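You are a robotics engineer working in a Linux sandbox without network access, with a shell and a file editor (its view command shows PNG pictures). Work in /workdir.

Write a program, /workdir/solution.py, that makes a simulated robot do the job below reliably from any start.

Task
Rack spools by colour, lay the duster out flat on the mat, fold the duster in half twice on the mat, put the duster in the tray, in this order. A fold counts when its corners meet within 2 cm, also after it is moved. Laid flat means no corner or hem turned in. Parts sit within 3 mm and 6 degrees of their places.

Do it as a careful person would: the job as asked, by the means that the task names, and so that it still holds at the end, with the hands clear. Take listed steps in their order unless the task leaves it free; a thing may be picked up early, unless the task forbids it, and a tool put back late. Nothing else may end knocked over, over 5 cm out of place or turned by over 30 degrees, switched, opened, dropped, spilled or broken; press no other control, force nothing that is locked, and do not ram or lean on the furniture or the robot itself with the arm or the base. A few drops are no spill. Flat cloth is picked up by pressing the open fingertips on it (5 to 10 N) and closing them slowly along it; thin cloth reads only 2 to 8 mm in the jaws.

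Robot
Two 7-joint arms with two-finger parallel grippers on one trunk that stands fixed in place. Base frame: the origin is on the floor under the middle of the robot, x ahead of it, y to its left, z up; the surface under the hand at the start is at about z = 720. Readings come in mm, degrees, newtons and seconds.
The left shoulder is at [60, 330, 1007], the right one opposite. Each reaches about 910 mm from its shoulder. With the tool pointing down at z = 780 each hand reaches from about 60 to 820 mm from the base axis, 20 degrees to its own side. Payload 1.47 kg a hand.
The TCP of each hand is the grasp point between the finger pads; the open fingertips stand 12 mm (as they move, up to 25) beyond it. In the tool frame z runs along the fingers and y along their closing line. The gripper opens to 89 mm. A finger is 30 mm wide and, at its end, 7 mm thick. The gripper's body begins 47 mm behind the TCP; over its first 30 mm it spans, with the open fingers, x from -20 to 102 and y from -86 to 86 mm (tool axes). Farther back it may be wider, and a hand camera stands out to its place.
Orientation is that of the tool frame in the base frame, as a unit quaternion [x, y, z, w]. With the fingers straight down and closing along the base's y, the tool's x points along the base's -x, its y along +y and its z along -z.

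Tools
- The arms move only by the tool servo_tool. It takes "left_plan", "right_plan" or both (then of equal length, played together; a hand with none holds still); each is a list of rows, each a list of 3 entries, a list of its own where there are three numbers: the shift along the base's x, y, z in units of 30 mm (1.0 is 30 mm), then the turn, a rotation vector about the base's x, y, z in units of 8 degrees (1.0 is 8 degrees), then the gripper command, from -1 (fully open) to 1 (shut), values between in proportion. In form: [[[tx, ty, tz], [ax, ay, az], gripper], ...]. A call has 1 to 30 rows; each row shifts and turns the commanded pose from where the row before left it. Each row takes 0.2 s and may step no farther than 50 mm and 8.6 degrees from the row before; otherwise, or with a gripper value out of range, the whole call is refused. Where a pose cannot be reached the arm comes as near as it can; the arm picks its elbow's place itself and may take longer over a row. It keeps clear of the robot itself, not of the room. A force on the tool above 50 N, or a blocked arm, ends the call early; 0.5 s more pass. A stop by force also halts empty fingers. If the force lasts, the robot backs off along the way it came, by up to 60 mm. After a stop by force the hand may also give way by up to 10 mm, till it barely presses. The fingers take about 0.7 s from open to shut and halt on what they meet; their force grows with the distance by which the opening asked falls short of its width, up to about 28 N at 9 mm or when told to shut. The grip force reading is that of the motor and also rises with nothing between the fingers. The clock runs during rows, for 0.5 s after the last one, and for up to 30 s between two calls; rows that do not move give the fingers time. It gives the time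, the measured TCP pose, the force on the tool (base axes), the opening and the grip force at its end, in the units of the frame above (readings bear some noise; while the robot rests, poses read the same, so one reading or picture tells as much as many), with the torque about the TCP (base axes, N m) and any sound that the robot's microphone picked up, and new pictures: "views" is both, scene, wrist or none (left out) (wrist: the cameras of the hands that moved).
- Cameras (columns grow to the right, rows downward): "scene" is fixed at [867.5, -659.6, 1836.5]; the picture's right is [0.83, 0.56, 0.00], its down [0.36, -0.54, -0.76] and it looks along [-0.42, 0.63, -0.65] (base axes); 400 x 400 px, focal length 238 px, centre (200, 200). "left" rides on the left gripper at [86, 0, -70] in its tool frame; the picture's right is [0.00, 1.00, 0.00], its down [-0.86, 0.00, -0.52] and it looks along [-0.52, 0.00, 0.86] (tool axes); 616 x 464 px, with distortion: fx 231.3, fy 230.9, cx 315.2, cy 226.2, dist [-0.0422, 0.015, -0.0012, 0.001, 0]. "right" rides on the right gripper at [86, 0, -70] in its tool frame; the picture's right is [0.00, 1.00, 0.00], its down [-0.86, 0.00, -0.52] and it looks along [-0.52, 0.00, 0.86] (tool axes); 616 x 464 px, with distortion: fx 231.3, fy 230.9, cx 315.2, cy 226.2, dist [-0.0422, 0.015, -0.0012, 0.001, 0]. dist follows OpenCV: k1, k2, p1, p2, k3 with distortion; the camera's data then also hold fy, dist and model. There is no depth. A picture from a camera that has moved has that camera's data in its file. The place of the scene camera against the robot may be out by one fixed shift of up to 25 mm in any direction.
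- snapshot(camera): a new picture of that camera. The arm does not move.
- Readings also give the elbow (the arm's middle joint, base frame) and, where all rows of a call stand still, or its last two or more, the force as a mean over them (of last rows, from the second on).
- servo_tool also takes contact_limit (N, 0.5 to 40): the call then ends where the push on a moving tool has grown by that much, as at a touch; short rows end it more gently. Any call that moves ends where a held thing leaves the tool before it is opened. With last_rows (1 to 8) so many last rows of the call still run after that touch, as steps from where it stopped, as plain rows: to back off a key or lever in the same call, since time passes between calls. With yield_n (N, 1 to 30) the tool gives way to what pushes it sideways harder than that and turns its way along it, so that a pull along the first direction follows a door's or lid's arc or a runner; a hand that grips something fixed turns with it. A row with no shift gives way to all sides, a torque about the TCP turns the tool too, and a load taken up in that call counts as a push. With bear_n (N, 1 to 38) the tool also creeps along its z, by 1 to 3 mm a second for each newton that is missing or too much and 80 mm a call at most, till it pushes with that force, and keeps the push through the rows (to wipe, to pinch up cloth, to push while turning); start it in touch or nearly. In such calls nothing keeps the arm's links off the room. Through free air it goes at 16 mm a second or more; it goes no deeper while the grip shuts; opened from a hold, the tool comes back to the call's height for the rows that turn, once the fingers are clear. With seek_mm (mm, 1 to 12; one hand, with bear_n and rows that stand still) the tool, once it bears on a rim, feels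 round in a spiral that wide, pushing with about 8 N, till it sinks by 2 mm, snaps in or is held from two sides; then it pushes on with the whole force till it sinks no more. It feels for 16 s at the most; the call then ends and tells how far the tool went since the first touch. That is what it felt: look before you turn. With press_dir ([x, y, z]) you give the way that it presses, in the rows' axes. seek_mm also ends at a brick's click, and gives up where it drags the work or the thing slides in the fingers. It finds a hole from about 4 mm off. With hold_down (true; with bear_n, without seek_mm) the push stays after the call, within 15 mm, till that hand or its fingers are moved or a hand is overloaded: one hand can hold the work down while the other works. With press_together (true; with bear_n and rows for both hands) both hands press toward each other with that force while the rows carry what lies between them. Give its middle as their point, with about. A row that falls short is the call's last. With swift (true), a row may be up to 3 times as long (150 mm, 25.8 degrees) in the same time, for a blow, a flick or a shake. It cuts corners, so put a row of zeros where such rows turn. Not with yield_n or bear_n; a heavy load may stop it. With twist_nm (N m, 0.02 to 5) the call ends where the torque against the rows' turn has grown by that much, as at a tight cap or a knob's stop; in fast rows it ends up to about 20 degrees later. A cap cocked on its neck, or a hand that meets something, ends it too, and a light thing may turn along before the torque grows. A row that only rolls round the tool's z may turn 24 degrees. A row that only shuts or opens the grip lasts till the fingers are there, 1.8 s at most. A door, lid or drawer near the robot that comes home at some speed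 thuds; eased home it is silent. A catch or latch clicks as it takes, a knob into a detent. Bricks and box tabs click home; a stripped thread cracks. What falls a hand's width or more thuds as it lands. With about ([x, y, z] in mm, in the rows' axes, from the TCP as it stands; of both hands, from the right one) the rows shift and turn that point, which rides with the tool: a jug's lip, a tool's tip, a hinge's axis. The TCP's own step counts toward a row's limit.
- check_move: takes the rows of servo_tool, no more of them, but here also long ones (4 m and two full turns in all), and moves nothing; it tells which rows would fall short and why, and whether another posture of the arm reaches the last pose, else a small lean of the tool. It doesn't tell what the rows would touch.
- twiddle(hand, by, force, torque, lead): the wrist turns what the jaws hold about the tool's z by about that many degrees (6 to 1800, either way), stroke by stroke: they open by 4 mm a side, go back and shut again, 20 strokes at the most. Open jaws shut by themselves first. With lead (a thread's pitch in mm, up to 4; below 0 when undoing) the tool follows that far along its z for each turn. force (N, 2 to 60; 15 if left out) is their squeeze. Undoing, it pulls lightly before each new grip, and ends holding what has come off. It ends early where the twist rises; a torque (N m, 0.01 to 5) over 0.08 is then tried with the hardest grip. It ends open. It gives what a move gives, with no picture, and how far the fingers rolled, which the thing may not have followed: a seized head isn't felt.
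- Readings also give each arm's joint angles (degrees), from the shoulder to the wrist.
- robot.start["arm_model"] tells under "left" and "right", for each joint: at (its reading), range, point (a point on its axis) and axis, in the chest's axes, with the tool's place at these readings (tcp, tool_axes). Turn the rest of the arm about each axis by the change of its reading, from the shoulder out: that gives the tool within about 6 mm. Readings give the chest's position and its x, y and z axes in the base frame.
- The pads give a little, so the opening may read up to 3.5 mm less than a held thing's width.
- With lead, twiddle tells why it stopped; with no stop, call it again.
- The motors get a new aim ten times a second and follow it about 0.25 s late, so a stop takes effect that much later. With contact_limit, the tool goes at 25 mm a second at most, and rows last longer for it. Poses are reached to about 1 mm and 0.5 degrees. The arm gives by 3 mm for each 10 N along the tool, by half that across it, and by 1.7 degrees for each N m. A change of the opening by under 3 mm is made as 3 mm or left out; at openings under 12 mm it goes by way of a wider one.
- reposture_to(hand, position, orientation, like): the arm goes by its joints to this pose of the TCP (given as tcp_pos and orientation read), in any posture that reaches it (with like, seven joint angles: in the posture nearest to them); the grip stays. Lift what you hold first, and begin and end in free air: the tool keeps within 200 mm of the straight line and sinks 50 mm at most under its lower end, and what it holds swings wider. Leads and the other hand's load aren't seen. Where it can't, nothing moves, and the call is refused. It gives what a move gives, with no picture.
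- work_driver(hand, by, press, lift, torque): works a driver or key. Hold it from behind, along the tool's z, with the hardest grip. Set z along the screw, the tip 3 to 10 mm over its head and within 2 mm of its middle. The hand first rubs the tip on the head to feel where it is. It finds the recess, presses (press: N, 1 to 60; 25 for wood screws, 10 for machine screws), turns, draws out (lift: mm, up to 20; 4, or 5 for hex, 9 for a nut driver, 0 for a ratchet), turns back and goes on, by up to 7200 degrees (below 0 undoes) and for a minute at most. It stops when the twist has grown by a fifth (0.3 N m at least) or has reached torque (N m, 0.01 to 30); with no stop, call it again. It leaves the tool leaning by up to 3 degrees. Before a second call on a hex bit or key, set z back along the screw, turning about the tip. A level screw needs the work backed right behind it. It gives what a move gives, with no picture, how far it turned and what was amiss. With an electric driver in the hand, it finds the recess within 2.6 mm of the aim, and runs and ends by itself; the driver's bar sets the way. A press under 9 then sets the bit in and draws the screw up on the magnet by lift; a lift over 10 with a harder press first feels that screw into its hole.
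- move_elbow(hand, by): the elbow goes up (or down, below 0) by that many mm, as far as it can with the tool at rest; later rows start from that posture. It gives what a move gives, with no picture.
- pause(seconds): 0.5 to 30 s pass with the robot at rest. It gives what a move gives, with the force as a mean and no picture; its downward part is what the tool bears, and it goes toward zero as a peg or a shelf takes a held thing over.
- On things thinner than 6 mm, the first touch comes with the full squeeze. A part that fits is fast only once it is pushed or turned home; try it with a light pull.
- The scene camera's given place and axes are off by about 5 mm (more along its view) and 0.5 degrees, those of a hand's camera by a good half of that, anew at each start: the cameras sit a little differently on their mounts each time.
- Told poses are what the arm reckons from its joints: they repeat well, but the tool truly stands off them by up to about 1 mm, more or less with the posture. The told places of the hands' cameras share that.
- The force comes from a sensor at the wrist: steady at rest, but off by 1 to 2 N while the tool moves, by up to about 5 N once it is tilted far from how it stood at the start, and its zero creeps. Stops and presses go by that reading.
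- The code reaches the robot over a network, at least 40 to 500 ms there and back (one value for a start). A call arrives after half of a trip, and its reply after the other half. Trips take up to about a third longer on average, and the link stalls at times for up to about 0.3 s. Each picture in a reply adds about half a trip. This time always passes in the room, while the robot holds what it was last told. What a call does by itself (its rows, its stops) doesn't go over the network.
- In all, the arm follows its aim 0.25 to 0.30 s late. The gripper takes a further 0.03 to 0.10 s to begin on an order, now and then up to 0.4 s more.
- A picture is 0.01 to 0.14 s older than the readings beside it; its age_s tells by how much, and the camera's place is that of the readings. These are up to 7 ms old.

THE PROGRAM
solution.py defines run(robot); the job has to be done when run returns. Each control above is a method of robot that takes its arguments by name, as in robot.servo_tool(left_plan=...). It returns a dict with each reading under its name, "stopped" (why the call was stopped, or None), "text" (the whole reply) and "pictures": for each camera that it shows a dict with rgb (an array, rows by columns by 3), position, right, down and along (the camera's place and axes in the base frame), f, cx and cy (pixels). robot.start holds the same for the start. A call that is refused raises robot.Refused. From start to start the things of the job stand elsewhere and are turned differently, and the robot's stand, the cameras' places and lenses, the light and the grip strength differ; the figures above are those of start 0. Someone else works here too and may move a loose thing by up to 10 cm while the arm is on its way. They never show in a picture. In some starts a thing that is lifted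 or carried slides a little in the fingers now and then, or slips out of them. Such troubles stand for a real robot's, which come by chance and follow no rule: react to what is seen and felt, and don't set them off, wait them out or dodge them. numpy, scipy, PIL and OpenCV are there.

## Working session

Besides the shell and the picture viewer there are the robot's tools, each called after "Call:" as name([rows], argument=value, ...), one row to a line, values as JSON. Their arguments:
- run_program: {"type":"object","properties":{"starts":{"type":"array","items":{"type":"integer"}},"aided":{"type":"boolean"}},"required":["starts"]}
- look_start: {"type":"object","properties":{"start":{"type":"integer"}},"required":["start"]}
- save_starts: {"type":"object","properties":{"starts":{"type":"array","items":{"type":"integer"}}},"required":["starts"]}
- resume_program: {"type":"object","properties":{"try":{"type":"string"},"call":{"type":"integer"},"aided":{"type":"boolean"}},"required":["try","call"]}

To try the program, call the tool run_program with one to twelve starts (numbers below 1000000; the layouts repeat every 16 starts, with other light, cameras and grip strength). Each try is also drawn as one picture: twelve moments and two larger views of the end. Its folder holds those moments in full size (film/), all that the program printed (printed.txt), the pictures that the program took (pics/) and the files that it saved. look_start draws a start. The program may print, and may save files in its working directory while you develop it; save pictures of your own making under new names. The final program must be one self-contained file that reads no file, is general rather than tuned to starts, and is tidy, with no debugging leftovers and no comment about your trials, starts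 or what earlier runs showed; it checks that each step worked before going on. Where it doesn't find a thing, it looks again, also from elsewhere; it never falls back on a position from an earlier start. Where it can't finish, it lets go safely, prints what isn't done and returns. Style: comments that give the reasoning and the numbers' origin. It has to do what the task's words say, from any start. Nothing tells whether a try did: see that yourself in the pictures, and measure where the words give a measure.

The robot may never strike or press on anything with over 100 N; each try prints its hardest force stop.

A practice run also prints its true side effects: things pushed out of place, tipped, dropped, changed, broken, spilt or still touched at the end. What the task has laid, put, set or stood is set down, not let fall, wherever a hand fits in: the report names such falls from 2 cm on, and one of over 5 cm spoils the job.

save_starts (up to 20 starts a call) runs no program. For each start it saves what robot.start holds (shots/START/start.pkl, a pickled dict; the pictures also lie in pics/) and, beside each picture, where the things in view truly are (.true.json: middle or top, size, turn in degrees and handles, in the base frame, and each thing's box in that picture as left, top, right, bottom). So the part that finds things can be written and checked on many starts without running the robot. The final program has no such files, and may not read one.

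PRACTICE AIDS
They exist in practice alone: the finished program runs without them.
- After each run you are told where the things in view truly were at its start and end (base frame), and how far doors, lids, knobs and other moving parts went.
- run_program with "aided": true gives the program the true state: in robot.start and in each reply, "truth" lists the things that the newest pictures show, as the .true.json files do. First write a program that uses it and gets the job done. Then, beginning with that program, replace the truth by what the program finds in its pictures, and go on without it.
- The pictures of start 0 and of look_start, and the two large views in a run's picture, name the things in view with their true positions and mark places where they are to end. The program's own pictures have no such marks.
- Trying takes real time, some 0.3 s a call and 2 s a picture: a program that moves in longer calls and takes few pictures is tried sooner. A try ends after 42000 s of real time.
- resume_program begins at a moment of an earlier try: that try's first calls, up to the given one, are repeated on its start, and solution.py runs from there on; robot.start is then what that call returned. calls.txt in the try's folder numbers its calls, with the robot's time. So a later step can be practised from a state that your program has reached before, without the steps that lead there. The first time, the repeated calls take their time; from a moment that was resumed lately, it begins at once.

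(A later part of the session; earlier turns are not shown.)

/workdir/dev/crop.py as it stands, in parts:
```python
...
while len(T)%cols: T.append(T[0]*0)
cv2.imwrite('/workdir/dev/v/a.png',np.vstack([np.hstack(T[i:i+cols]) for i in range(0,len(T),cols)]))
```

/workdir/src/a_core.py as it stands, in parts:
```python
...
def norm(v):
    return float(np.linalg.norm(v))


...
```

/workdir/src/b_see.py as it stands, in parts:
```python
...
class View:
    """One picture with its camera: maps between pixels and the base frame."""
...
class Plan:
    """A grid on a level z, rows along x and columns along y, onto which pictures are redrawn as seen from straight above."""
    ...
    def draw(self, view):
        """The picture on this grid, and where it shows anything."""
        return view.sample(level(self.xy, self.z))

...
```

Call:
run_program(starts=[200,201,202,203,204,205,206,207,208,209,210,211], aided=false)

```text
start 200: the program ran to its end; ended at 861 s after 314 calls; force stops 0; side effects: none; picture: runs/166_start200/film.png
truly, at the start (base frame, mm): spool middle [644.0, -417.0, 746.0], turned -157.0 degrees; spool middle [454.0, -283.0, 746.0], turned 86.0 degrees; spool middle [756.0, -411.0, 746.0], turned -52.0 degrees; spool middle [586.0, -322.0, 746.0], turned -12.0 degrees; spool middle [454.0, -362.0, 746.0], turned -89.0 degrees; spool middle [745.0, -305.0, 746.0], turned 12.0 degrees; duster middle [458.0, 367.0, 737.0], its own corners [[512.0, 455.0, 721.0], [474.0, 385.0, 721.0], [469.0, 346.0, 742.0], [512.0, 395.0, 721.0]], 29% lying open; mat top [600.0, 25.0, 723.0], turned -90.0 degrees; duster tray top [730.0, 350.0, 724.0], turned -90.0 degrees; spool rack middle [605.0, -205.0, 749.0], turned -90.0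 degrees
truly, at the end (base frame, mm): spool middle [451.0, -206.0, 764.0], turned -163.0 degrees; spool middle [512.0, -206.0, 764.0], turned 87.0 degrees; spool middle [574.0, -206.0, 764.0], turned -52.0 degrees; spool middle [636.0, -205.0, 764.0], turned -12.0 degrees; spool middle [698.0, -205.0, 764.0], turned -89.0 degrees; spool middle [760.0, -206.0, 764.0], turned 12.0 degrees; duster middle [729.0, 344.0, 727.0], its own corners [[671.0, 266.0, 725.0], [673.0, 264.0, 727.0], [678.0, 264.0, 728.0], [679.0, 272.0, 737.0]], 26% lying open; mat top [600.0, 25.0, 723.0], turned -90.0 degrees; duster tray top [728.0, 352.0, 724.0], turned -89.0 degrees; tray middle [728.0, 352.0, 731.0], turned -89.0 degrees; spool rack middle [605.0, -205.0, 749.0], turned -90.0 degrees; magnifying glass middle [785.0, 672.0, 729.0], turned -70.0 degrees; mug middle [915.0, 642.0, 767.0], turned -50.0 degrees
Looking at the spools again: a spool has gone from its place
Starting the duster over: the duster does not come flat
Done.

start 201: the program ran to its end; ended at 1164 s after 436 calls; force stops 0; side effects: none; picture: runs/166_start201/film.png
truly, at the start (base frame, mm): spool middle [570.0, -417.0, 746.0], turned -19.0 degrees; spool middle [474.0, -346.0, 746.0], turned -55.0 degrees; spool middle [717.0, -467.0, 746.0], turned -45.0 degrees; spool middle [600.0, -326.0, 746.0], turned -2.0 degrees; spool middle [454.0, -445.0, 746.0], turned 10.0 degrees; spool middle [667.0, -346.0, 746.0], turned 19.0 degrees; duster middle [468.0, 258.0, 735.0], its own corners [[476.0, 380.0, 721.0], [443.0, 270.0, 721.0], [436.0, 210.0, 731.0], [517.0, 299.0, 721.0]], 33% lying open; mat top [600.0, -25.0, 723.0], turned -90.0 degrees; duster tray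 top [730.0, 300.0, 724.0], turned -90.0 degrees; spool rack middle [605.0, -255.0, 749.0], turned -90.0 degrees; tray middle [730.0, 300.0, 731.0], turned -90.0 degrees
truly, at the end (base frame, mm): spool middle [450.0, -255.0, 764.0], turned -18.0 degrees; spool middle [512.0, -255.0, 764.0], turned -55.0 degrees; spool middle [573.0, -255.0, 764.0], turned -47.0 degrees; spool middle [635.0, -256.0, 764.0], turned 88.0 degrees; spool middle [698.0, -255.0, 764.0], turned 10.0 degrees; spool middle [760.0, -256.0, 764.0], turned 33.0 degrees; duster middle [715.0, 299.0, 727.0], its own corners [[650.0, 230.0, 727.0], [654.0, 223.0, 725.0], [655.0, 223.0, 726.0], [651.0, 232.0, 726.0]], 27% lying open; mat top [600.0, -25.0, 723.0], turned -90.0 degrees; duster tray top [725.0, 305.0, 724.0], turned -88.0 degrees; tray middle [725.0, 305.0, 731.0], turned -88.0 degrees; spool rack middle [605.0, -255.0, 749.0], turned -90.0 degrees; magnifying glass middle [785.0, 622.0, 729.0], turned -70.0 degrees; mug middle [915.0, 592.0, 767.0], turned -50.0 degrees
Looking at the spools again: the fingers did not close on the spool
Looking at the spools again: a spool does not go on its peg
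Starting the duster over: the corners do not meet
Done.

start 202: the program ran to its end; ended at 706 s after 279 calls; force stops 0; side effects: none; picture: runs/166_start202/film.png
truly, at the start (base frame, mm): spool middle [609.0, -655.0, 746.0], turned 136.0 degrees; spool middle [555.0, -522.0, 746.0], turned 24.0 degrees; spool middle [749.0, -522.0, 746.0], turned -54.0 degrees; spool middle [621.0, -441.0, 746.0], turned -47.0 degrees; spool middle [431.0, -492.0, 746.0], turned 68.0 degrees; spool middle [746.0, -436.0, 746.0], turned -6.0 degrees; duster middle [477.0, 170.0, 737.0], its own corners [[490.0, 282.0, 721.0], [451.0, 180.0, 721.0], [462.0, 145.0, 766.0], [538.0, 214.0, 721.0]], 27% lying open; mat top [600.0, -125.0, 723.0], turned -90.0 degrees; duster tray top [730.0, 200.0, 724.0], turned -90.0 degrees; tray middle [730.0, 200.0, 731.0], turned -90.0 degrees
truly, at the end (base frame, mm): spool middle [449.0, -351.0, 764.0], turned 136.0 degrees; spool middle [511.0, -352.0, 764.0], turned 24.0 degrees; spool middle [573.0, -352.0, 764.0], turned -54.0 degrees; spool middle [635.0, -352.0, 764.0], turned -76.0 degrees; spool middle [697.0, -353.0, 764.0], turned 68.0 degrees; spool middle [759.0, -353.0, 764.0], turned -51.0 degrees; duster middle [737.0, 189.0, 727.0], its own corners [[684.0, 110.0, 726.0], [679.0, 113.0, 725.0], [678.0, 115.0, 725.0], [683.0, 116.0, 728.0]], 27% lying open; mat top [600.0, -125.0, 723.0], turned -90.0 degrees; duster tray top [730.0, 200.0, 724.0], turned -90.0 degrees; tray middle [730.0, 200.0, 731.0], turned -90.0 degrees; spool rack middle [604.0, -353.0, 749.0], turned -90.0 degrees; magnifying glass middle [785.0, 522.0, 729.0], turned -70.0 degrees; mug middle [915.0, 492.0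, 767.0], turned -50.0 degrees
Done.

start 203: the program ran to its end; ended at 547 s after 217 calls; force stops 0; side effects: none; picture: runs/166_start203/film.png
truly, at the start (base frame, mm): spool middle [610.0, -389.0, 746.0], turned -89.0 degrees; spool middle [414.0, -291.0, 746.0], turned -18.0 degrees; spool middle [787.0, -328.0, 746.0], turned 146.0 degrees; spool middle [569.0, -296.0, 746.0], turned -144.0 degrees; spool middle [489.0, -465.0, 746.0], turned -87.0 degrees; spool middle [681.0, -312.0, 746.0], turned 56.0 degrees; duster middle [410.0, 350.0, 736.0], its own corners [[454.0, 450.0, 721.0], [416.0, 365.0, 721.0], [423.0, 323.0, 723.0], [474.0, 393.0, 722.0]], 30% lying open; mat top [550.0, 25.0, 723.0], turned -90.0 degrees; duster tray top [680.0, 350.0, 724.0], turned -90.0 degrees; blue shorts middle [554.0, -748.0, 740.0], its own corners (two of the hem, then the upper outer ends) [[616.0, -824.0, 751.0], [516.0, -755.0, 721.0], [619.0, -736.0, 722.0], [592.0, -843.0, 730.0]], the middle of its top edge [664.0, -804.0, 723.0], 25% lying open; tray middle [680.0, 350.0, 731.0], turned -90.0 degrees
truly, at the end (base frame, mm): spool middle [400.0, -204.0, 764.0], turned -89.0 degrees; spool middle [462.0, -204.0, 764.0], turned 13.0 degrees; spool middle [524.0, -204.0, 764.0], turned 146.0 degrees; spool middle [586.0, -205.0, 764.0], turned -143.0 degrees; spool middle [648.0, -205.0, 764.0], turned -87.0 degrees; spool middle [710.0, -204.0, 764.0], turned 56.0 degrees; duster middle [679.0, 338.0, 727.0], its own corners [[619.0, 263.0, 726.0], [618.0, 264.0, 725.0], [617.0, 266.0, 725.0], [618.0, 267.0, 731.0]], 26% lying open; mat top [550.0, 25.0, 723.0], turned -90.0 degrees; duster tray top [680.0, 350.0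, 724.0], turned -90.0 degrees; tray middle [680.0, 350.0, 731.0], turned -90.0 degrees; spool rack middle [555.0, -205.0, 749.0], turned -90.0 degrees; magnifying glass middle [735.0, 672.0, 729.0], turned -70.0 degrees; mug middle [865.0, 642.0, 767.0], turned -50.0 degrees
Done.

start 204: the program ran to its end; ended at 479 s after 188 calls; force stops 0; side effects: none; picture: runs/166_start204/film.png
truly, at the start (base frame, mm): spool middle [524.0, -502.0, 746.0], turned 170.0 degrees; spool middle [422.0, -362.0, 746.0], turned 12.0 degrees; spool middle [653.0, -490.0, 746.0], turned 109.0 degrees; spool middle [504.0, -366.0, 746.0], turned -61.0 degrees; spool middle [428.0, -486.0, 746.0], turned 125.0 degrees; spool middle [584.0, -378.0, 746.0], turned 11.0 degrees; duster middle [454.0, 280.0, 735.0], its own corners [[513.0, 380.0, 721.0], [459.0, 303.0, 721.0], [409.0, 265.0, 746.0], [532.0, 311.0, 721.0]], 30% lying open; mat top [600.0, -25.0, 723.0], turned -90.0 degrees; duster tray top [730.0, 300.0, 724.0], turned -90.0 degrees; spool rack middle [605.0, -255.0, 749.0], turned -90.0 degrees; tray middle [730.0, 300.0, 731.0], turned -90.0 degrees
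truly, at the end (base frame, mm): spool middle [450.0, -256.0, 764.0], turned 170.0 degrees; spool middle [512.0, -256.0, 764.0], turned 12.0 degrees; spool middle [574.0, -255.0, 764.0], turned 109.0 degrees; spool middle [636.0, -255.0, 764.0], turned -61.0 degrees; spool middle [698.0, -255.0, 764.0], turned 125.0 degrees; spool middle [760.0, -255.0, 764.0], turned 12.0 degrees; duster middle [729.0, 284.0, 727.0], its own corners [[673.0, 204.0, 726.0], [672.0, 207.0, 725.0], [670.0, 207.0, 725.0], [673.0, 210.0, 731.0]], 26% lying open; mat top [600.0, -25.0, 723.0], turned -90.0 degrees; duster tray top [730.0, 300.0, 724.0], turned -90.0 degrees; tray middle [730.0, 300.0, 731.0], turned -90.0 degrees; spool rack middle [605.0, -255.0, 749.0], turned -90.0 degrees; magnifying glass middle [785.0, 622.0, 729.0], turned -70.0 degrees; mug middle [915.0, 592.0, 767.0], turned -50.0 degrees
Done.

start 205: the program ran to its end; ended at 851 s after 337 calls; force stops 0; side effects: none; picture: runs/166_start205/film.png
truly, at the start (base frame, mm): spool middle [540.0, -363.0, 746.0], turned 7.0 degrees; spool middle [358.0, -316.0, 746.0], turned 118.0 degrees; spool middle [572.0, -438.0, 746.0], turned -66.0 degrees; spool middle [498.0, -274.0, 746.0], turned -142.0 degrees; spool middle [447.0, -437.0, 746.0], turned -47.0 degrees; spool middle [586.0, -250.0, 746.0], turned 7.0 degrees; duster middle [414.0, 389.0, 736.0], its own corners [[478.0, 479.0, 721.0], [427.0, 399.0, 721.0], [417.0, 363.0, 734.0], [473.0, 433.0, 721.0]], 29% lying open; mat top [550.0, 75.0, 723.0], turned -90.0 degrees; duster tray top [680.0, 400.0, 724.0], turned -90.0 degrees; spool rack middle [555.0, -155.0, 749.0], turned -90.0 degrees
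truly, at the end (base frame, mm): spool middle [400.0, -155.0, 764.0], turned 21.0 degrees; spool middle [462.0, -155.0, 764.0], turned 118.0 degrees; spool middle [525.0, -155.0, 764.0], turned -67.0 degrees; spool middle [586.0, -155.0, 764.0], turned -142.0 degrees; spool middle [648.0, -155.0, 764.0], turned -47.0 degrees; spool middle [710.0, -155.0, 764.0], turned 7.0 degrees; duster middle [680.0, 384.0, 727.0], its own corners [[625.0, 304.0, 725.0], [628.0, 313.0, 736.0], [620.0, 310.0, 725.0], [623.0, 306.0, 725.0]], 27% lying open; mat top [550.0, 75.0, 723.0], turned -90.0 degrees; duster tray top [680.0, 400.0, 724.0], turned -90.0 degrees; tray middle [680.0, 400.0, 731.0], turned -90.0 degrees; spool rack middle [555.0, -155.0, 749.0], turned -90.0 degrees; magnifying glass middle [735.0, 722.0, 729.0], turned -70.0 degrees; mug middle [865.0, 692.0, 767.0], turned -50.0 degrees
Starting the duster over: the duster does not come flat
Done.

start 206: the program ran to its end; ended at 640 s after 223 calls; force stops 0; side effects: none; picture: runs/166_start206/film.png
truly, at the start (base frame, mm): spool middle [627.0, -548.0, 746.0], turned 79.0 degrees; spool middle [446.0, -415.0, 746.0], turned 162.0 degrees; spool middle [702.0, -487.0, 746.0], turned 165.0 degrees; spool middle [541.0, -431.0, 746.0], turned -19.0 degrees; spool middle [522.0, -529.0, 746.0], turned -68.0 degrees; spool middle [669.0, -396.0, 746.0], turned 56.0 degrees; duster middle [467.0, 296.0, 738.0], its own corners [[511.0, 394.0, 721.0], [449.0, 295.0, 721.0], [495.0, 272.0, 721.0], [494.0, 350.0, 722.0]], 27% lying open; mat top [600.0, -75.0, 723.0], turned -90.0 degrees; duster tray top [730.0, 250.0, 724.0], turned -90.0 degrees; spool rack middle [605.0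, -305.0, 749.0], turned -90.0 degrees
truly, at the end (base frame, mm): spool middle [441.0, -295.0, 764.0], turned 77.0 degrees; spool middle [503.0, -297.0, 764.0], turned 169.0 degrees; spool middle [564.0, -299.0, 764.0], turned 165.0 degrees; spool middle [627.0, -301.0, 764.0], turned -20.0 degrees; spool middle [688.0, -302.0, 764.0], turned -70.0 degrees; spool middle [751.0, -304.0, 764.0], turned 54.0 degrees; duster middle [733.0, 235.0, 727.0], its own corners [[680.0, 155.0, 726.0], [680.0, 154.0, 725.0], [678.0, 161.0, 725.0], [681.0, 159.0, 732.0]], 27% lying open; mat top [600.0, -75.0, 723.0], turned -90.0 degrees; duster tray top [730.0, 250.0, 724.0], turned -90.0 degrees; tray middle [730.0, 250.0, 731.0], turned -90.0 degrees; spool rack middle [595.0, -300.0, 749.0], turned -92.0 degrees; magnifying glass middle [785.0, 572.0, 729.0], turned -70.0 degrees; mug middle [915.0, 542.0, 767.0], turned -50.0 degrees
Looking at the spools again: a peg is not where it was
Done.

start 207: the program ran to its end; ended at 1545 s after 597 calls; force stops 0; side effects: none; picture: runs/166_start207/film.png
truly, at the start (base frame, mm): spool middle [458.0, -488.0, 746.0], turned 79.0 degrees; spool middle [419.0, -404.0, 746.0], turned 165.0 degrees; spool middle [568.0, -450.0, 746.0], turned -171.0 degrees; spool middle [492.0, -329.0, 746.0], turned 93.0 degrees; spool middle [341.0, -398.0, 746.0], turned 22.0 degrees; spool middle [645.0, -333.0, 746.0], turned 13.0 degrees; duster middle [389.0, 299.0, 732.0], its own corners [[390.0, 417.0, 721.0], [367.0, 319.0, 721.0], [354.0, 245.0, 726.0], [460.0, 329.0, 721.0]], 36% lying open; mat top [500.0, -25.0, 723.0], turned -90.0 degrees; duster tray top [630.0, 300.0, 724.0], turned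 -90.0 degrees; spool rack middle [505.0, -255.0, 749.0], turned -90.0 degrees
truly, at the end (base frame, mm): spool middle [351.0, -255.0, 764.0], turned 79.0 degrees; spool middle [412.0, -255.0, 764.0], turned 165.0 degrees; spool middle [475.0, -255.0, 764.0], turned -170.0 degrees; spool middle [536.0, -255.0, 764.0], turned 167.0 degrees; spool middle [599.0, -255.0, 764.0], turned 22.0 degrees; spool middle [661.0, -255.0, 764.0], turned -31.0 degrees; duster middle [630.0, 295.0, 727.0], its own corners [[570.0, 226.0, 725.0], [570.0, 223.0, 731.0], [570.0, 218.0, 726.0], [571.0, 222.0, 725.0]], 27% lying open; mat top [500.0, -25.0, 723.0], turned -90.0 degrees; duster tray top [630.0, 300.0, 724.0], turned -90.0 degrees; tray middle [630.0, 300.0, 731.0], turned -90.0 degrees; spool rack middle [505.0, -255.0, 749.0], turned -90.0 degrees; mug middle [815.0, 592.0, 767.0], turned -50.0 degrees
Starting the duster over: the second fold is askew
Starting the duster over: the duster does not come flat
Done.

start 208: the program ran to its end; ended at 2144 s after 809 calls; force stops 0; side effects: none; picture: runs/166_start208/film.png
truly, at the start (base frame, mm): spool middle [555.0, -374.0, 746.0], turned -101.0 degrees; spool middle [434.0, -334.0, 746.0], turned -98.0 degrees; spool middle [573.0, -455.0, 746.0], turned 7.0 degrees; spool middle [548.0, -297.0, 746.0], turned 128.0 degrees; spool middle [487.0, -427.0, 746.0], turned 179.0 degrees; spool middle [679.0, -333.0, 746.0], turned 95.0 degrees; duster middle [516.0, 349.0, 737.0], its own corners [[547.0, 467.0, 721.0], [516.0, 372.0, 720.0], [438.0, 277.0, 721.0], [550.0, 338.0, 721.0]], 26% lying open; mat top [600.0, 25.0, 723.0], turned -90.0 degrees; duster tray top [730.0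, 350.0, 724.0], turned -90.0 degrees; spool rack middle [605.0, -205.0, 749.0], turned -90.0 degrees
truly, at the end (base frame, mm): spool middle [448.0, -207.0, 764.0], turned -55.0 degrees; spool middle [511.0, -207.0, 764.0], turned -99.0 degrees; spool middle [573.0, -207.0, 764.0], turned 7.0 degrees; spool middle [635.0, -207.0, 764.0], turned 172.0 degrees; spool middle [696.0, -207.0, 764.0], turned 178.0 degrees; spool middle [758.0, -207.0, 764.0], turned 95.0 degrees; duster middle [719.0, 346.0, 727.0], its own corners [[651.0, 283.0, 727.0], [652.0, 277.0, 725.0], [652.0, 277.0, 725.0], [653.0, 282.0, 726.0]], 26% lying open; mat top [600.0, 25.0, 723.0], turned -90.0 degrees; duster tray top [730.0, 350.0, 724.0], turned -90.0 degrees; tray middle [730.0, 350.0, 731.0], turned -90.0 degrees; spool rack middle [604.0, -207.0, 749.0], turned -90.0 degrees; magnifying glass middle [785.0, 672.0, 729.0], turned -70.0 degrees; mug middle [915.0, 642.0, 767.0], turned -50.0 degrees
Starting the duster over: the duster does not come flat
Starting the duster over: the duster slipped
Starting the duster over: the corners do not meet
Starting the duster over: the duster does not come flat
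Starting the duster over: the duster does not come flat
Done.

start 209: the program ran to its end; ended at 1117 s after 433 calls; force stops 0; side effects: none; picture: runs/166_start209/film.png
truly, at the start (base frame, mm): spool middle [497.0, -447.0, 746.0], turned 165.0 degrees; spool middle [385.0, -355.0, 746.0], turned -16.0 degrees; spool middle [783.0, -370.0, 746.0], turned -13.0 degrees; spool middle [495.0, -372.0, 746.0], turned -16.0 degrees; spool middle [385.0, -494.0, 746.0], turned 31.0 degrees; spool middle [656.0, -367.0, 746.0], turned 25.0 degrees; duster middle [410.0, 348.0, 737.0], its own corners [[468.0, 441.0, 721.0], [402.0, 365.0, 721.0], [420.0, 306.0, 767.0], [471.0, 401.0, 721.0]], 31% lying open; mat top [550.0, -25.0, 723.0], turned -90.0 degrees; duster tray top [680.0, 300.0, 724.0], turned -90.0 degrees; spool rack middle [555.0, -255.0, 749.0], turned -90.0 degrees; tray middle [680.0, 300.0, 731.0], turned -90.0 degrees
truly, at the end (base frame, mm): spool middle [398.0, -256.0, 764.0], turned 165.0 degrees; spool middle [460.0, -256.0, 764.0], turned -16.0 degrees; spool middle [522.0, -256.0, 764.0], turned -14.0 degrees; spool middle [584.0, -256.0, 764.0], turned 25.0 degrees; spool middle [646.0, -255.0, 764.0], turned 31.0 degrees; spool middle [708.0, -255.0, 764.0], turned 25.0 degrees; duster middle [667.0, 297.0, 727.0], its own corners [[594.0, 241.0, 728.0], [593.0, 237.0, 727.0], [598.0, 231.0, 726.0], [599.0, 232.0, 725.0]], 26% lying open; mat top [550.0, -25.0, 723.0], turned -90.0 degrees; duster tray top [680.0, 300.0, 724.0], turned -90.0 degrees; tray middle [680.0, 300.0, 731.0], turned -90.0 degrees; spool rack middle [553.0, -256.0, 749.0], turned -90.0 degrees; magnifying glass middle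 [735.0, 622.0, 729.0], turned -70.0 degrees; mug middle [865.0, 592.0, 767.0], turned -50.0 degrees
Starting the duster over: the corners do not meet
Starting the duster over: the fingers found no cloth
Done.

start 210: the program ran to its end; ended at 619 s after 221 calls; force stops 0; side effects: none; picture: runs/166_start210/film.png
truly, at the start (base frame, mm): spool middle [562.0, -565.0, 746.0], turned 124.0 degrees; spool middle [540.0, -404.0, 746.0], turned 77.0 degrees; spool middle [751.0, -514.0, 746.0], turned 25.0 degrees; spool middle [634.0, -402.0, 746.0], turned 117.0 degrees; spool middle [551.0, -484.0, 746.0], turned 31.0 degrees; spool middle [758.0, -404.0, 746.0], turned -158.0 degrees; duster middle [507.0, 302.0, 739.0], its own corners [[547.0, 394.0, 721.0], [494.0, 308.0, 721.0], [549.0, 285.0, 727.0], [549.0, 359.0, 721.0]], 28% lying open; mat top [650.0, -75.0, 723.0], turned -90.0 degrees; duster tray top [780.0, 250.0, 724.0], turned -90.0 degrees; tray middle [780.0, 250.0, 731.0], turned -90.0 degrees
truly, at the end (base frame, mm): spool middle [501.0, -304.0, 764.0], turned 124.0 degrees; spool middle [563.0, -305.0, 764.0], turned 106.0 degrees; spool middle [626.0, -304.0, 764.0], turned 24.0 degrees; spool middle [688.0, -304.0, 764.0], turned 116.0 degrees; spool middle [750.0, -304.0, 764.0], turned 62.0 degrees; spool middle [812.0, -305.0, 764.0], turned -158.0 degrees; duster middle [787.0, 235.0, 727.0], its own corners [[738.0, 152.0, 731.0], [736.0, 160.0, 733.0], [731.0, 157.0, 725.0], [735.0, 154.0, 725.0]], 27% lying open; mat top [650.0, -75.0, 723.0], turned -90.0 degrees; duster tray top [780.0, 250.0, 724.0], turned -90.0 degrees; tray middle [780.0, 250.0, 731.0], turned -90.0 degrees; spool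 rack middle [657.0, -305.0, 749.0], turned -90.0 degrees; magnifying glass middle [835.0, 572.0, 729.0], turned -70.0 degrees; mug middle [965.0, 542.0, 767.0], turned -50.0 degrees
Done.

start 211: the program ran to its end; ended at 1917 s after 784 calls; force stops 0; side effects: none; picture: runs/166_start211/film.png
truly, at the start (base frame, mm): spool middle [563.0, -403.0, 746.0], turned -93.0 degrees; spool middle [347.0, -368.0, 746.0], turned 15.0 degrees; spool middle [748.0, -323.0, 746.0], turned -6.0 degrees; spool middle [472.0, -347.0, 746.0], turned -165.0 degrees; spool middle [420.0, -489.0, 746.0], turned -128.0 degrees; spool middle [665.0, -339.0, 746.0], turned 116.0 degrees; duster middle [406.0, 361.0, 737.0], its own corners [[440.0, 469.0, 721.0], [406.0, 383.0, 720.0], [395.0, 326.0, 755.0], [460.0, 416.0, 721.0]], 24% lying open; mat top [500.0, -25.0, 723.0], turned -90.0 degrees; duster tray top [630.0, 300.0, 724.0], turned -90.0 degrees; tray middle [630.0, 300.0, 731.0], turned -90.0 degrees; spool rack middle [505.0, -255.0, 749.0], turned -90.0 degrees
truly, at the end (base frame, mm): spool middle [350.0, -258.0, 764.0], turned -97.0 degrees; spool middle [412.0, -258.0, 764.0], turned 13.0 degrees; spool middle [473.0, -257.0, 764.0], turned 38.0 degrees; spool middle [535.0, -257.0, 764.0], turned -165.0 degrees; spool middle [598.0, -257.0, 764.0], turned -128.0 degrees; spool middle [660.0, -257.0, 764.0], turned 161.0 degrees; duster middle [622.0, 293.0, 727.0], its own corners [[557.0, 222.0, 725.0], [554.0, 224.0, 725.0], [555.0, 229.0, 728.0], [555.0, 227.0, 727.0]], 25% lying open; mat top [500.0, -25.0, 723.0], turned -90.0 degrees; duster tray top [630.0, 300.0, 724.0], turned -90.0 degrees; tray middle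 [630.0, 300.0, 731.0], turned -90.0 degrees; spool rack middle [505.0, -257.0, 749.0], turned -90.0 degrees; magnifying glass middle [685.0, 622.0, 729.0], turned -70.0 degrees; mug middle [815.0, 592.0, 767.0], turned -50.0 degrees
Starting the duster over: the corners do not meet
Starting the duster over: the second fold is askew
Starting the duster over: the second fold is askew
Starting the duster over: the duster does not come flat
Done.
```

```bash
cd /workdir && cp solution.py dev/solution_166.py && cp -r src dev/src_166 && ls runs/166_start206 runs/166_start206/film && ls runs/166_start206/pics | wc -l && head -60 runs/166_start206/calls.txt | cut -c1-200
```

```text
runs/166_start206:
calls.txt
film
film.png
pics
printed.txt
solution.py

runs/166_start206/film:
00_0s.png
01_28s.png
02_60s.png
03_86s.png
04_112s.png
05_159s.png
06_214s.png
07_266s.png
08_333s.png
09_414s.png
10_539s.png
11_640s.png
140
1 1.2 s pause
2 3.5 s servo_tool
3 7.5 s servo_tool
4 10.3 s reposture_to
5 13.2 s servo_tool
6 16.7 s servo_tool
7 20.4 s servo_tool
8 24.3 s servo_tool
9 28.3 s servo_tool
10 30.5 s servo_tool
11 31.9 s servo_tool
12 35.2 s servo_tool
13 37.3 s servo_tool
14 40.8 s servo_tool
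15 45.5 s servo_tool
16 46.8 s servo_tool
17 48.7 s servo_tool
18 51.4 s servo_tool
19 53.6 s servo_tool
20 55.0 s servo_tool
21 58.3 s servo_tool
22 60.3 s servo_tool
23 64.0 s servo_tool
24 68.7 s servo_tool
25 70.0 s servo_tool
26 71.7 s servo_tool
27 74.1 s servo_tool
28 76.3 s servo_tool
29 77.6 s servo_tool
30 80.9 s servo_tool
31 82.7 s servo_tool
32 86.1 s servo_tool
33 90.7 s servo_tool
34 92.0 s servo_tool
35 93.5 s servo_tool
36 95.7 s servo_tool
37 98.1 s servo_tool
38 99.6 s servo_tool
39 102.9 s servo_tool
40 105.0 s servo_tool
41 109.3 s servo_tool
42 112.3 s servo_tool
43 132.2 s servo_tool
44 133.6 s servo_tool
45 134.9 s servo_tool
46 136.4 s servo_tool
47 138.6 s servo_tool
48 140.1 s servo_tool
49 141.2 s servo_tool
50 144.1 s servo_tool
51 148.0 s servo_tool
52 151.8 s servo_tool
53 154.2 s servo_tool
54 155.5 s servo_tool
55 158.8 s servo_tool
56 160.8 s servo_tool
57 165.8 s servo_tool
58 170.5 s servo_tool
59 171.8 s servo_tool
60 173.4 s servo_tool
```

View /workdir/runs/166_start206/film.png

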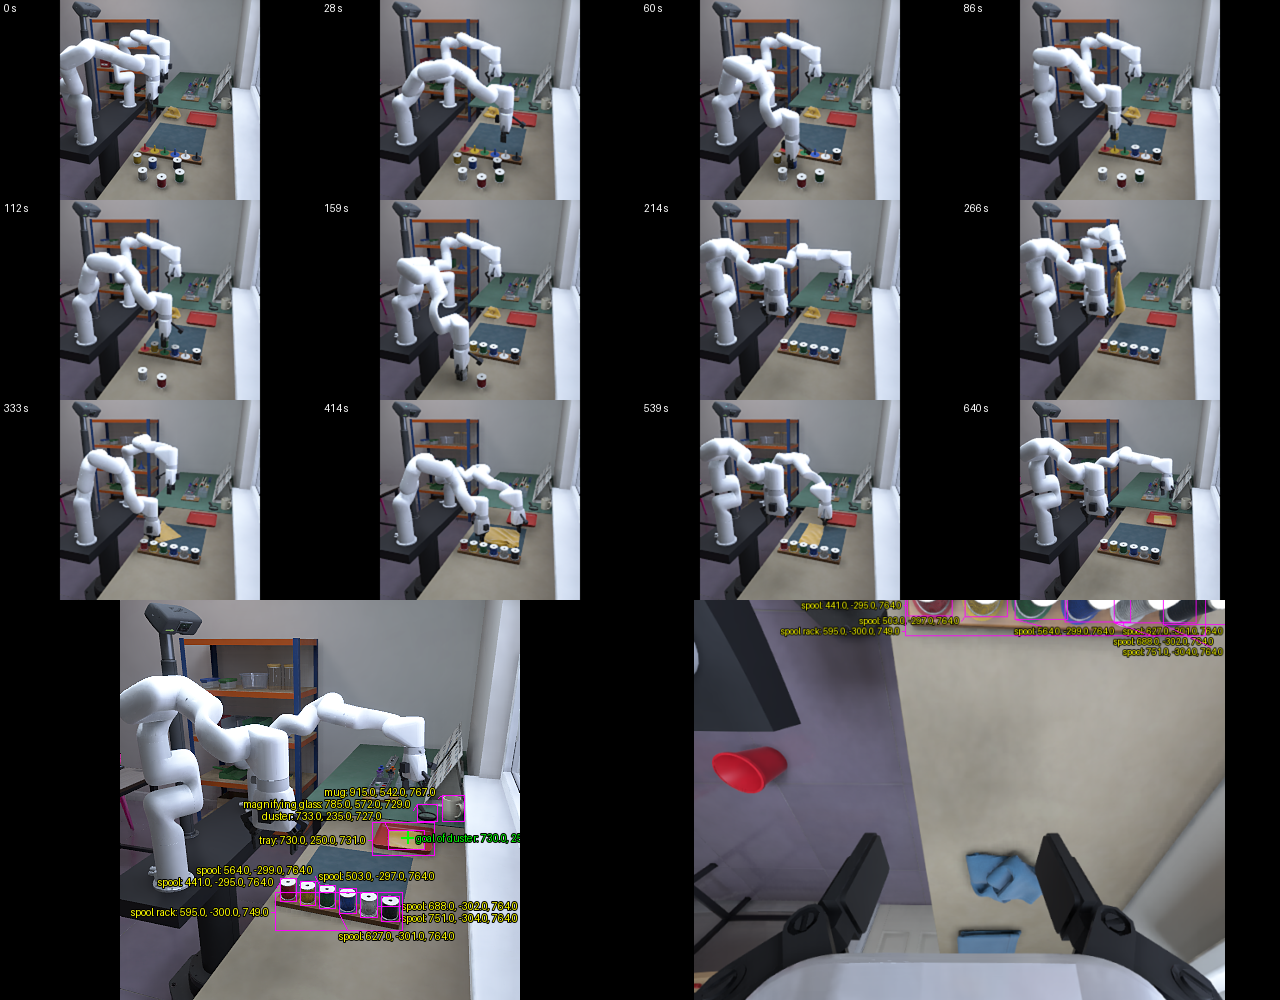

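```bash
cd /workdir && ls runs/166_start206/pics | head -8; cat runs/166_start206/pics/$(ls runs/166_start206/pics | grep json | sed -n 6p); cat dev/top.py | head -40
```

```text
000_left.json
000_left.png
000_right.json
000_right.png
000_scene.json
000_scene.png
002_left.json
002_left.png
{"position": [695.3, 67.9, 1071.2], "right": [-0.1766, -0.9843, 0.0004], "down": [-0.8439, 0.1517, 0.5145], "along": [-0.5065, 0.0904, -0.8575], "f": 231.3, "cx": 315.2, "cy": 226.2, "fy": 230.9, "dist": [-0.0422, 0.015, -0.0012, 0.001, 0], "model": "radial", "age_s": 0.051}exec(open('/workdir/dev/off.py').read())
# top.py cols scale files : top views around the mat
cols,sc=int(sys.argv[1]),float(sys.argv[2])
T=[]
for f in files(sys.argv[3:]):
    v=load(f); d=tr(v,'duster'); m=mat_of(os.path.dirname(f))
    pl=Plan(m+V(0,25),(230,245),724,sc); im=pl.draw(v)[0]
    s=os.path.dirname(f).split('start')[-1]+' '+os.path.basename(f)[1:4]
    if d:
        d=d[0]
        for i,c in enumerate(d['own_corners']): mark(im,pl,v.on_plane(v.pixels(c),724)[0],txt=f'{i}')
        s+=f" {d['lies_open']} t{d['top_z']-723:.0f}"
    cv2.putText(im,s,(3,im.shape[0]-6),0,.45,(255,255,255),1)
    T.append(im)
show(T,cols)
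```

```bash
cd /workdir && cat > dev/audit.py <<'E'
# audit.py RUN what(flat|end|fold1) [starts]: top views from the final program's own pictures
import sys,glob,json,os,re,importlib.util
import numpy as np,cv2
sp=importlib.util.spec_from_file_location('s','/workdir/dev/solution_166.py'); S=importlib.util.module_from_spec(sp); sp.loader.exec_module(S)
MATS=[(600,25),(550,-25),(650,-75),(500,-25),(500,25),(600,75),(550,225),(500,25),(600,25),(600,-25),(600,-125),(550,25),(600,-25),(550,75),(600,-75),(500,-25)]
def load(f):
    p=json.load(open(f)); p['rgb']=cv2.imread(f[:-4]+'png')[:,:,::-1].copy(); return S.View(p)
run,what=sys.argv[1:3]; T=[]
for d in sorted(glob.glob(f'/workdir/runs/{run}_start*')):
    st=int(d.split('start')[-1])
    if sys.argv[3:] and str(st) not in sys.argv[3:]: continue
    m=np.array(MATS[st%16],float)
    n=lambda f:int(os.path.basename(f).split('_')[0])
    Ls=sorted(glob.glob(d+'/pics/*_left.json'),key=n); Rs={n(f):f for f in glob.glob(d+'/pics/*_right.json')}
    if what=='flat':
        f=[f for f in Ls if n(f) in Rs][-1]; pl=S.Plan(m+(0,15),(200,200),724,1.2)
    elif what=='fold1':
        f=Rs[max(Rs)]; pl=S.Plan(m+(0,15),(200,200),724,1.2)
    else:
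        f=Ls[-2]; pl=S.Plan(m+(130,325),(130,130),727,0.8)
    im=pl.draw(load(f))[0][::-1,::-1].copy()
    cv2.putText(im,f'{st} c{n(f)}/{sum(1 for _ in open(d+"/calls.txt"))}',(3,14),0,.5,(255,255,255),1); T.append(im)
while len(T)%4: T.append(T[0]*0)
cv2.imwrite('/workdir/dev/v/a.png',np.vstack([np.hstack(T[i:i+4]) for i in range(0,len(T),4)])[:,:,::-1])
E
python3 dev/audit.py 166 flat
```

```text
(no output)
```

View /workdir/dev/v/a.png

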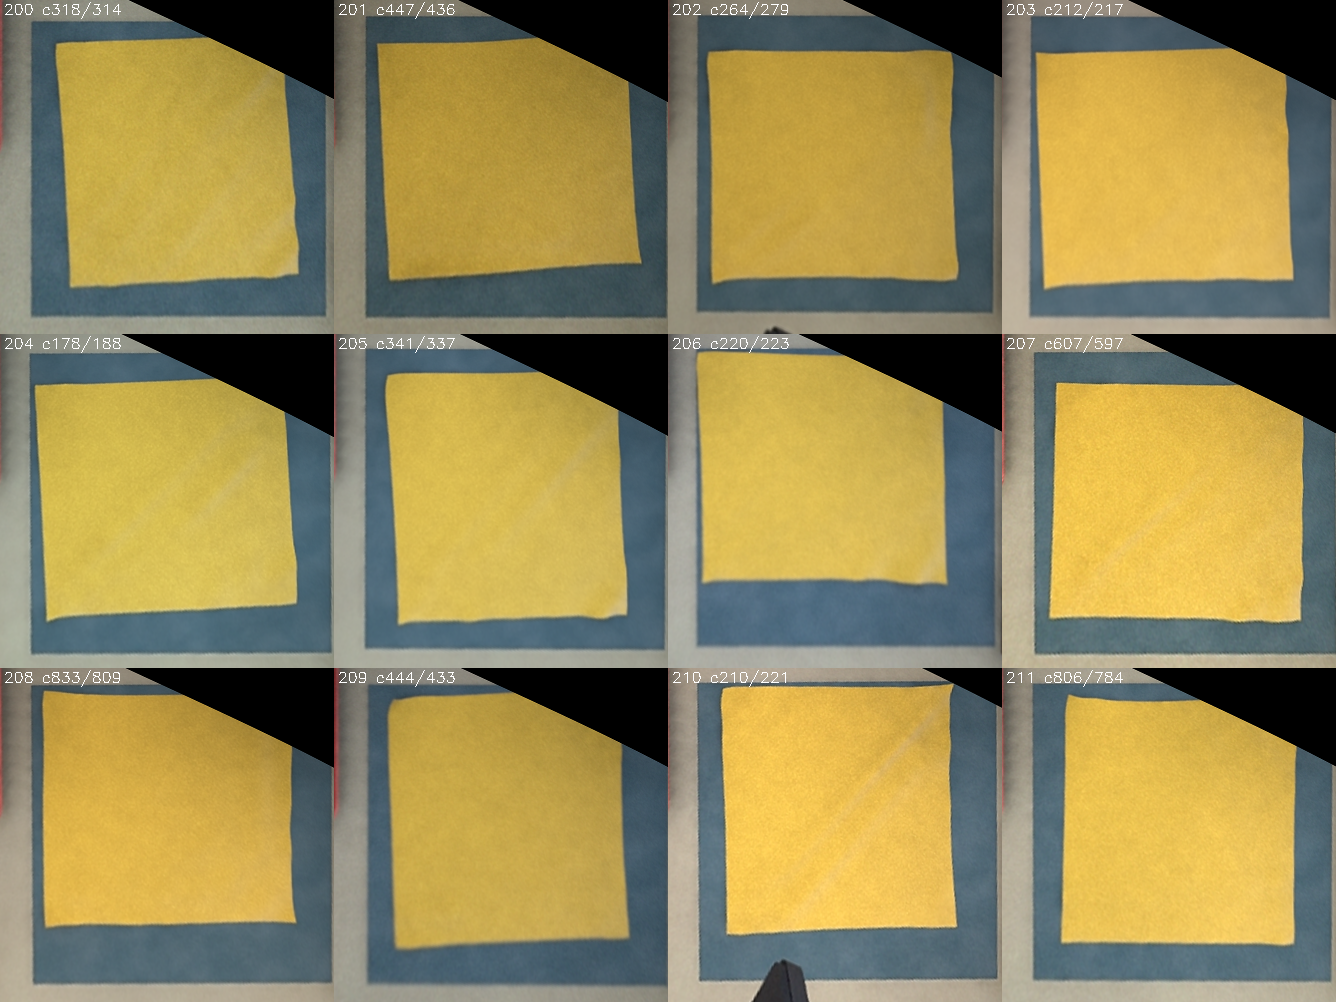

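```bash
cd /workdir && python3 - <<'E'
s=open('dev/audit.py').read()
s=s.replace("    im=pl.draw(load(f))[0][::-1,::-1].copy()\n","    im,ok=pl.draw(load(f))\n    if what=='flat': im=np.where((ok&(pl.xy[...,1]>m[1]+15))[...,None],im,pl.draw(load(Rs[n(f)]))[0])\n    im=im[::-1,::-1].copy()\n")
open('dev/audit.py','w').write(s)
E
python3 dev/audit.py 166 flat && cp dev/v/a.png dev/v/b.png && python3 dev/audit.py 166 end
```

```text
(no output)
```

View /workdir/dev/v/b.png

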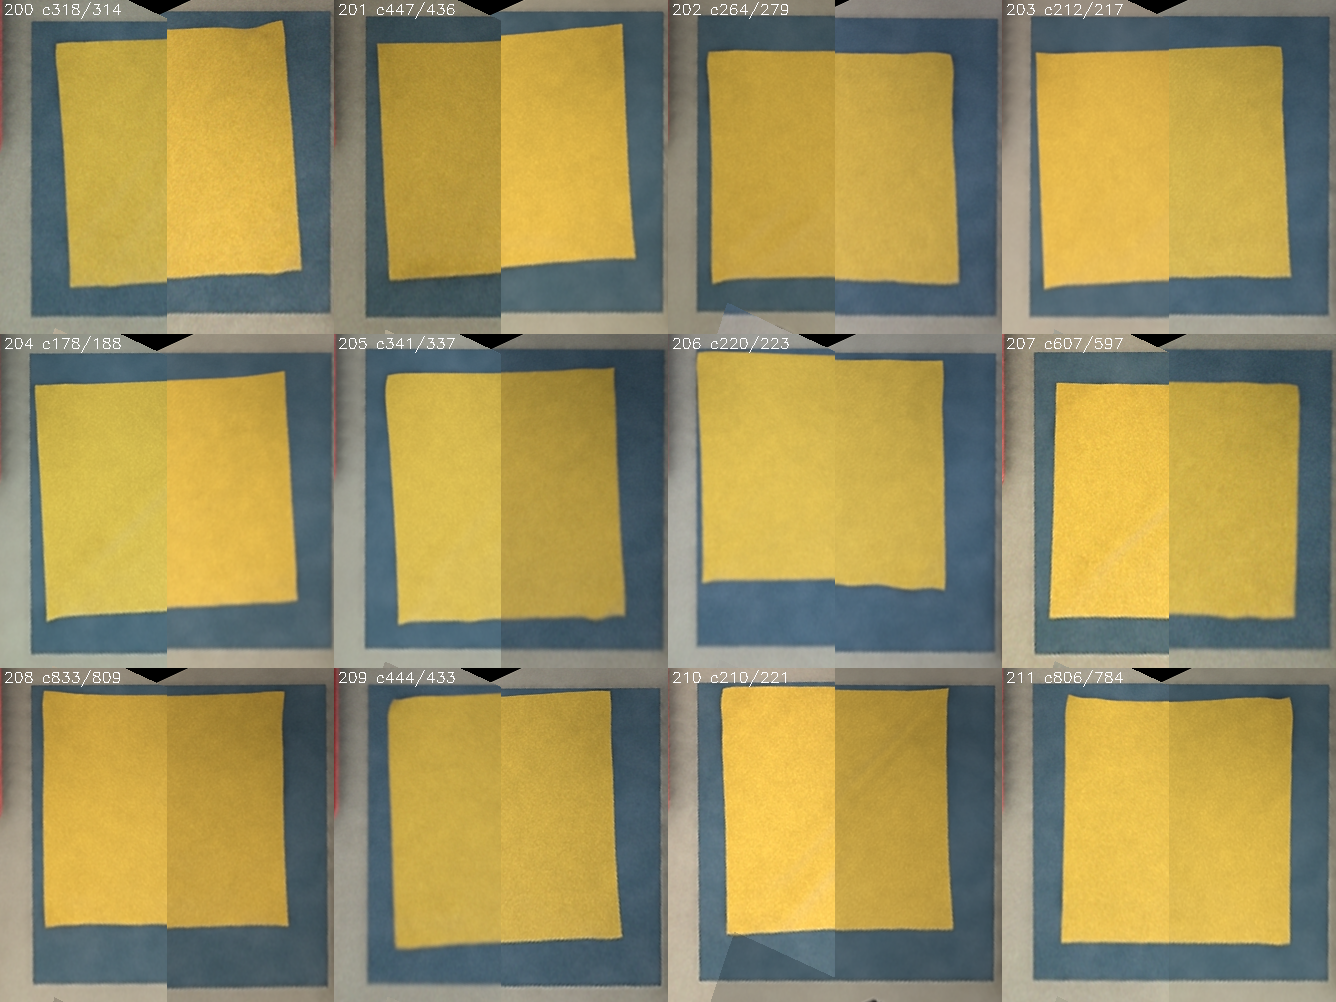

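View /workdir/dev/v/a.png

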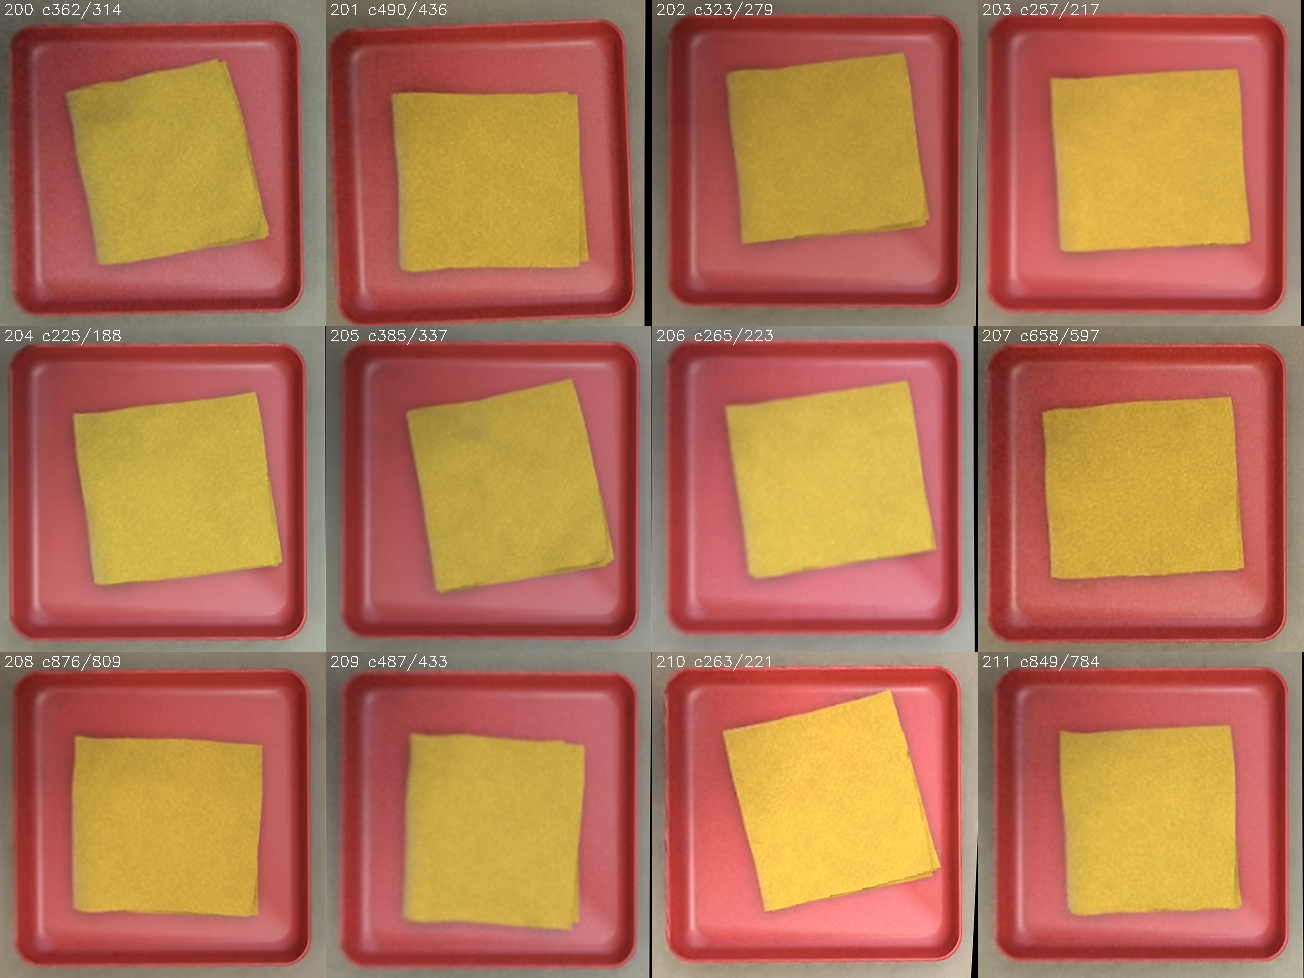

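```bash
cd /workdir && cat > solution.py <<'E'
import numpy as np
def show(tag, robot, r):
    s = robot.snapshot(camera="scene")
    p = np.array(r["right_tcp_pos"])
    print(tag, p.round(1), "gap", r["right_grip_width"], "F", r["right_ft_force"], r.get("stopped"))
    print("   ", [l for l in r.get("text", "").split("\n") if not l.startswith(("left", "right", "chest", "t:"))][:3])
    for t in s["truth"]:
        if t["name"] == "spool rack" or (t["name"] == "spool" and np.linalg.norm((np.array(t["centre"]) - p)[:2]) < 30):
            print("   ", t["name"], np.round(t["centre"], 1), t.get("tilt"))
def run(robot):
    show("start", robot, robot.pause(seconds=0.5))
    r = robot.servo_tool(right_plan=[[[0, 0, 0], [0, 0, 0], 1]] * 3, bear_n=8, seek_mm=5, press_dir=[0, 0, -1])
    show("seek", robot, r)
E
```

```text
(no output)
```

Call:
resume_program(try="166_start206", call=42, aided=true)

```text
start 206: the program ran to its end; ended at 134 s after 4 calls; force stops 0; side effects: spool green is still touched; picture: runs/167_start206/film.png
truly, at the start (base frame, mm): spool middle [627.0, -548.0, 746.0], turned 79.0 degrees; spool middle [446.0, -415.0, 746.0], turned 162.0 degrees; spool middle [702.0, -487.0, 746.0], turned 165.0 degrees; spool middle [541.0, -431.0, 746.0], turned -19.0 degrees; spool middle [522.0, -529.0, 746.0], turned -68.0 degrees; spool middle [669.0, -396.0, 746.0], turned 56.0 degrees; duster middle [467.0, 296.0, 738.0], its own corners [[511.0, 394.0, 721.0], [449.0, 295.0, 721.0], [495.0, 272.0, 721.0], [494.0, 350.0, 722.0]], 27% lying open; mat top [600.0, -75.0, 723.0], turned -90.0 degrees; duster tray top [730.0, 250.0, 724.0], turned -90.0 degrees; spool rack middle [605.0, -305.0, 749.0], turned -90.0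 degrees
truly, at the end (base frame, mm): spool middle [627.0, -548.0, 746.0], turned 79.0 degrees; spool middle [501.0, -303.0, 764.0], turned 162.0 degrees; spool middle [562.0, -303.0, 764.0], turned 164.0 degrees; spool middle [625.0, -304.0, 764.0], turned -19.0 degrees; spool middle [522.0, -529.0, 746.0], turned -68.0 degrees; spool middle [749.0, -305.0, 764.0], turned 56.0 degrees; duster middle [467.0, 296.0, 738.0], its own corners [[511.0, 394.0, 721.0], [449.0, 295.0, 721.0], [495.0, 272.0, 721.0], [494.0, 350.0, 722.0]], 27% lying open; mat top [600.0, -75.0, 723.0], turned -90.0 degrees; duster tray top [730.0, 250.0, 724.0], turned -90.0 degrees; spool rack middle [593.0, -304.0, 749.0], turned -90.0 degrees; tray middle [730.0, 250.0, 731.0], turned -90.0 degrees; short divider middle [560.0, 673.0, 737.0], turned 0.0 degrees
start [ 571.9 -302.6  816.1] gap 43.6 F [-0.2, 0.1, 0.0] None
    []
    spool [ 572. -302.  804.] 0
    spool rack [ 604. -303.  749.] 0
seek [ 562.  -303.6  775.5] gap 43.6 F [3.0, -6.3, 8.8] None
    ['the right tool went since the first touch: [-10.8, -0.9, -0.7]']
    spool [ 562. -303.  764.] 0
    spool rack [ 593. -304.  749.] 0
```

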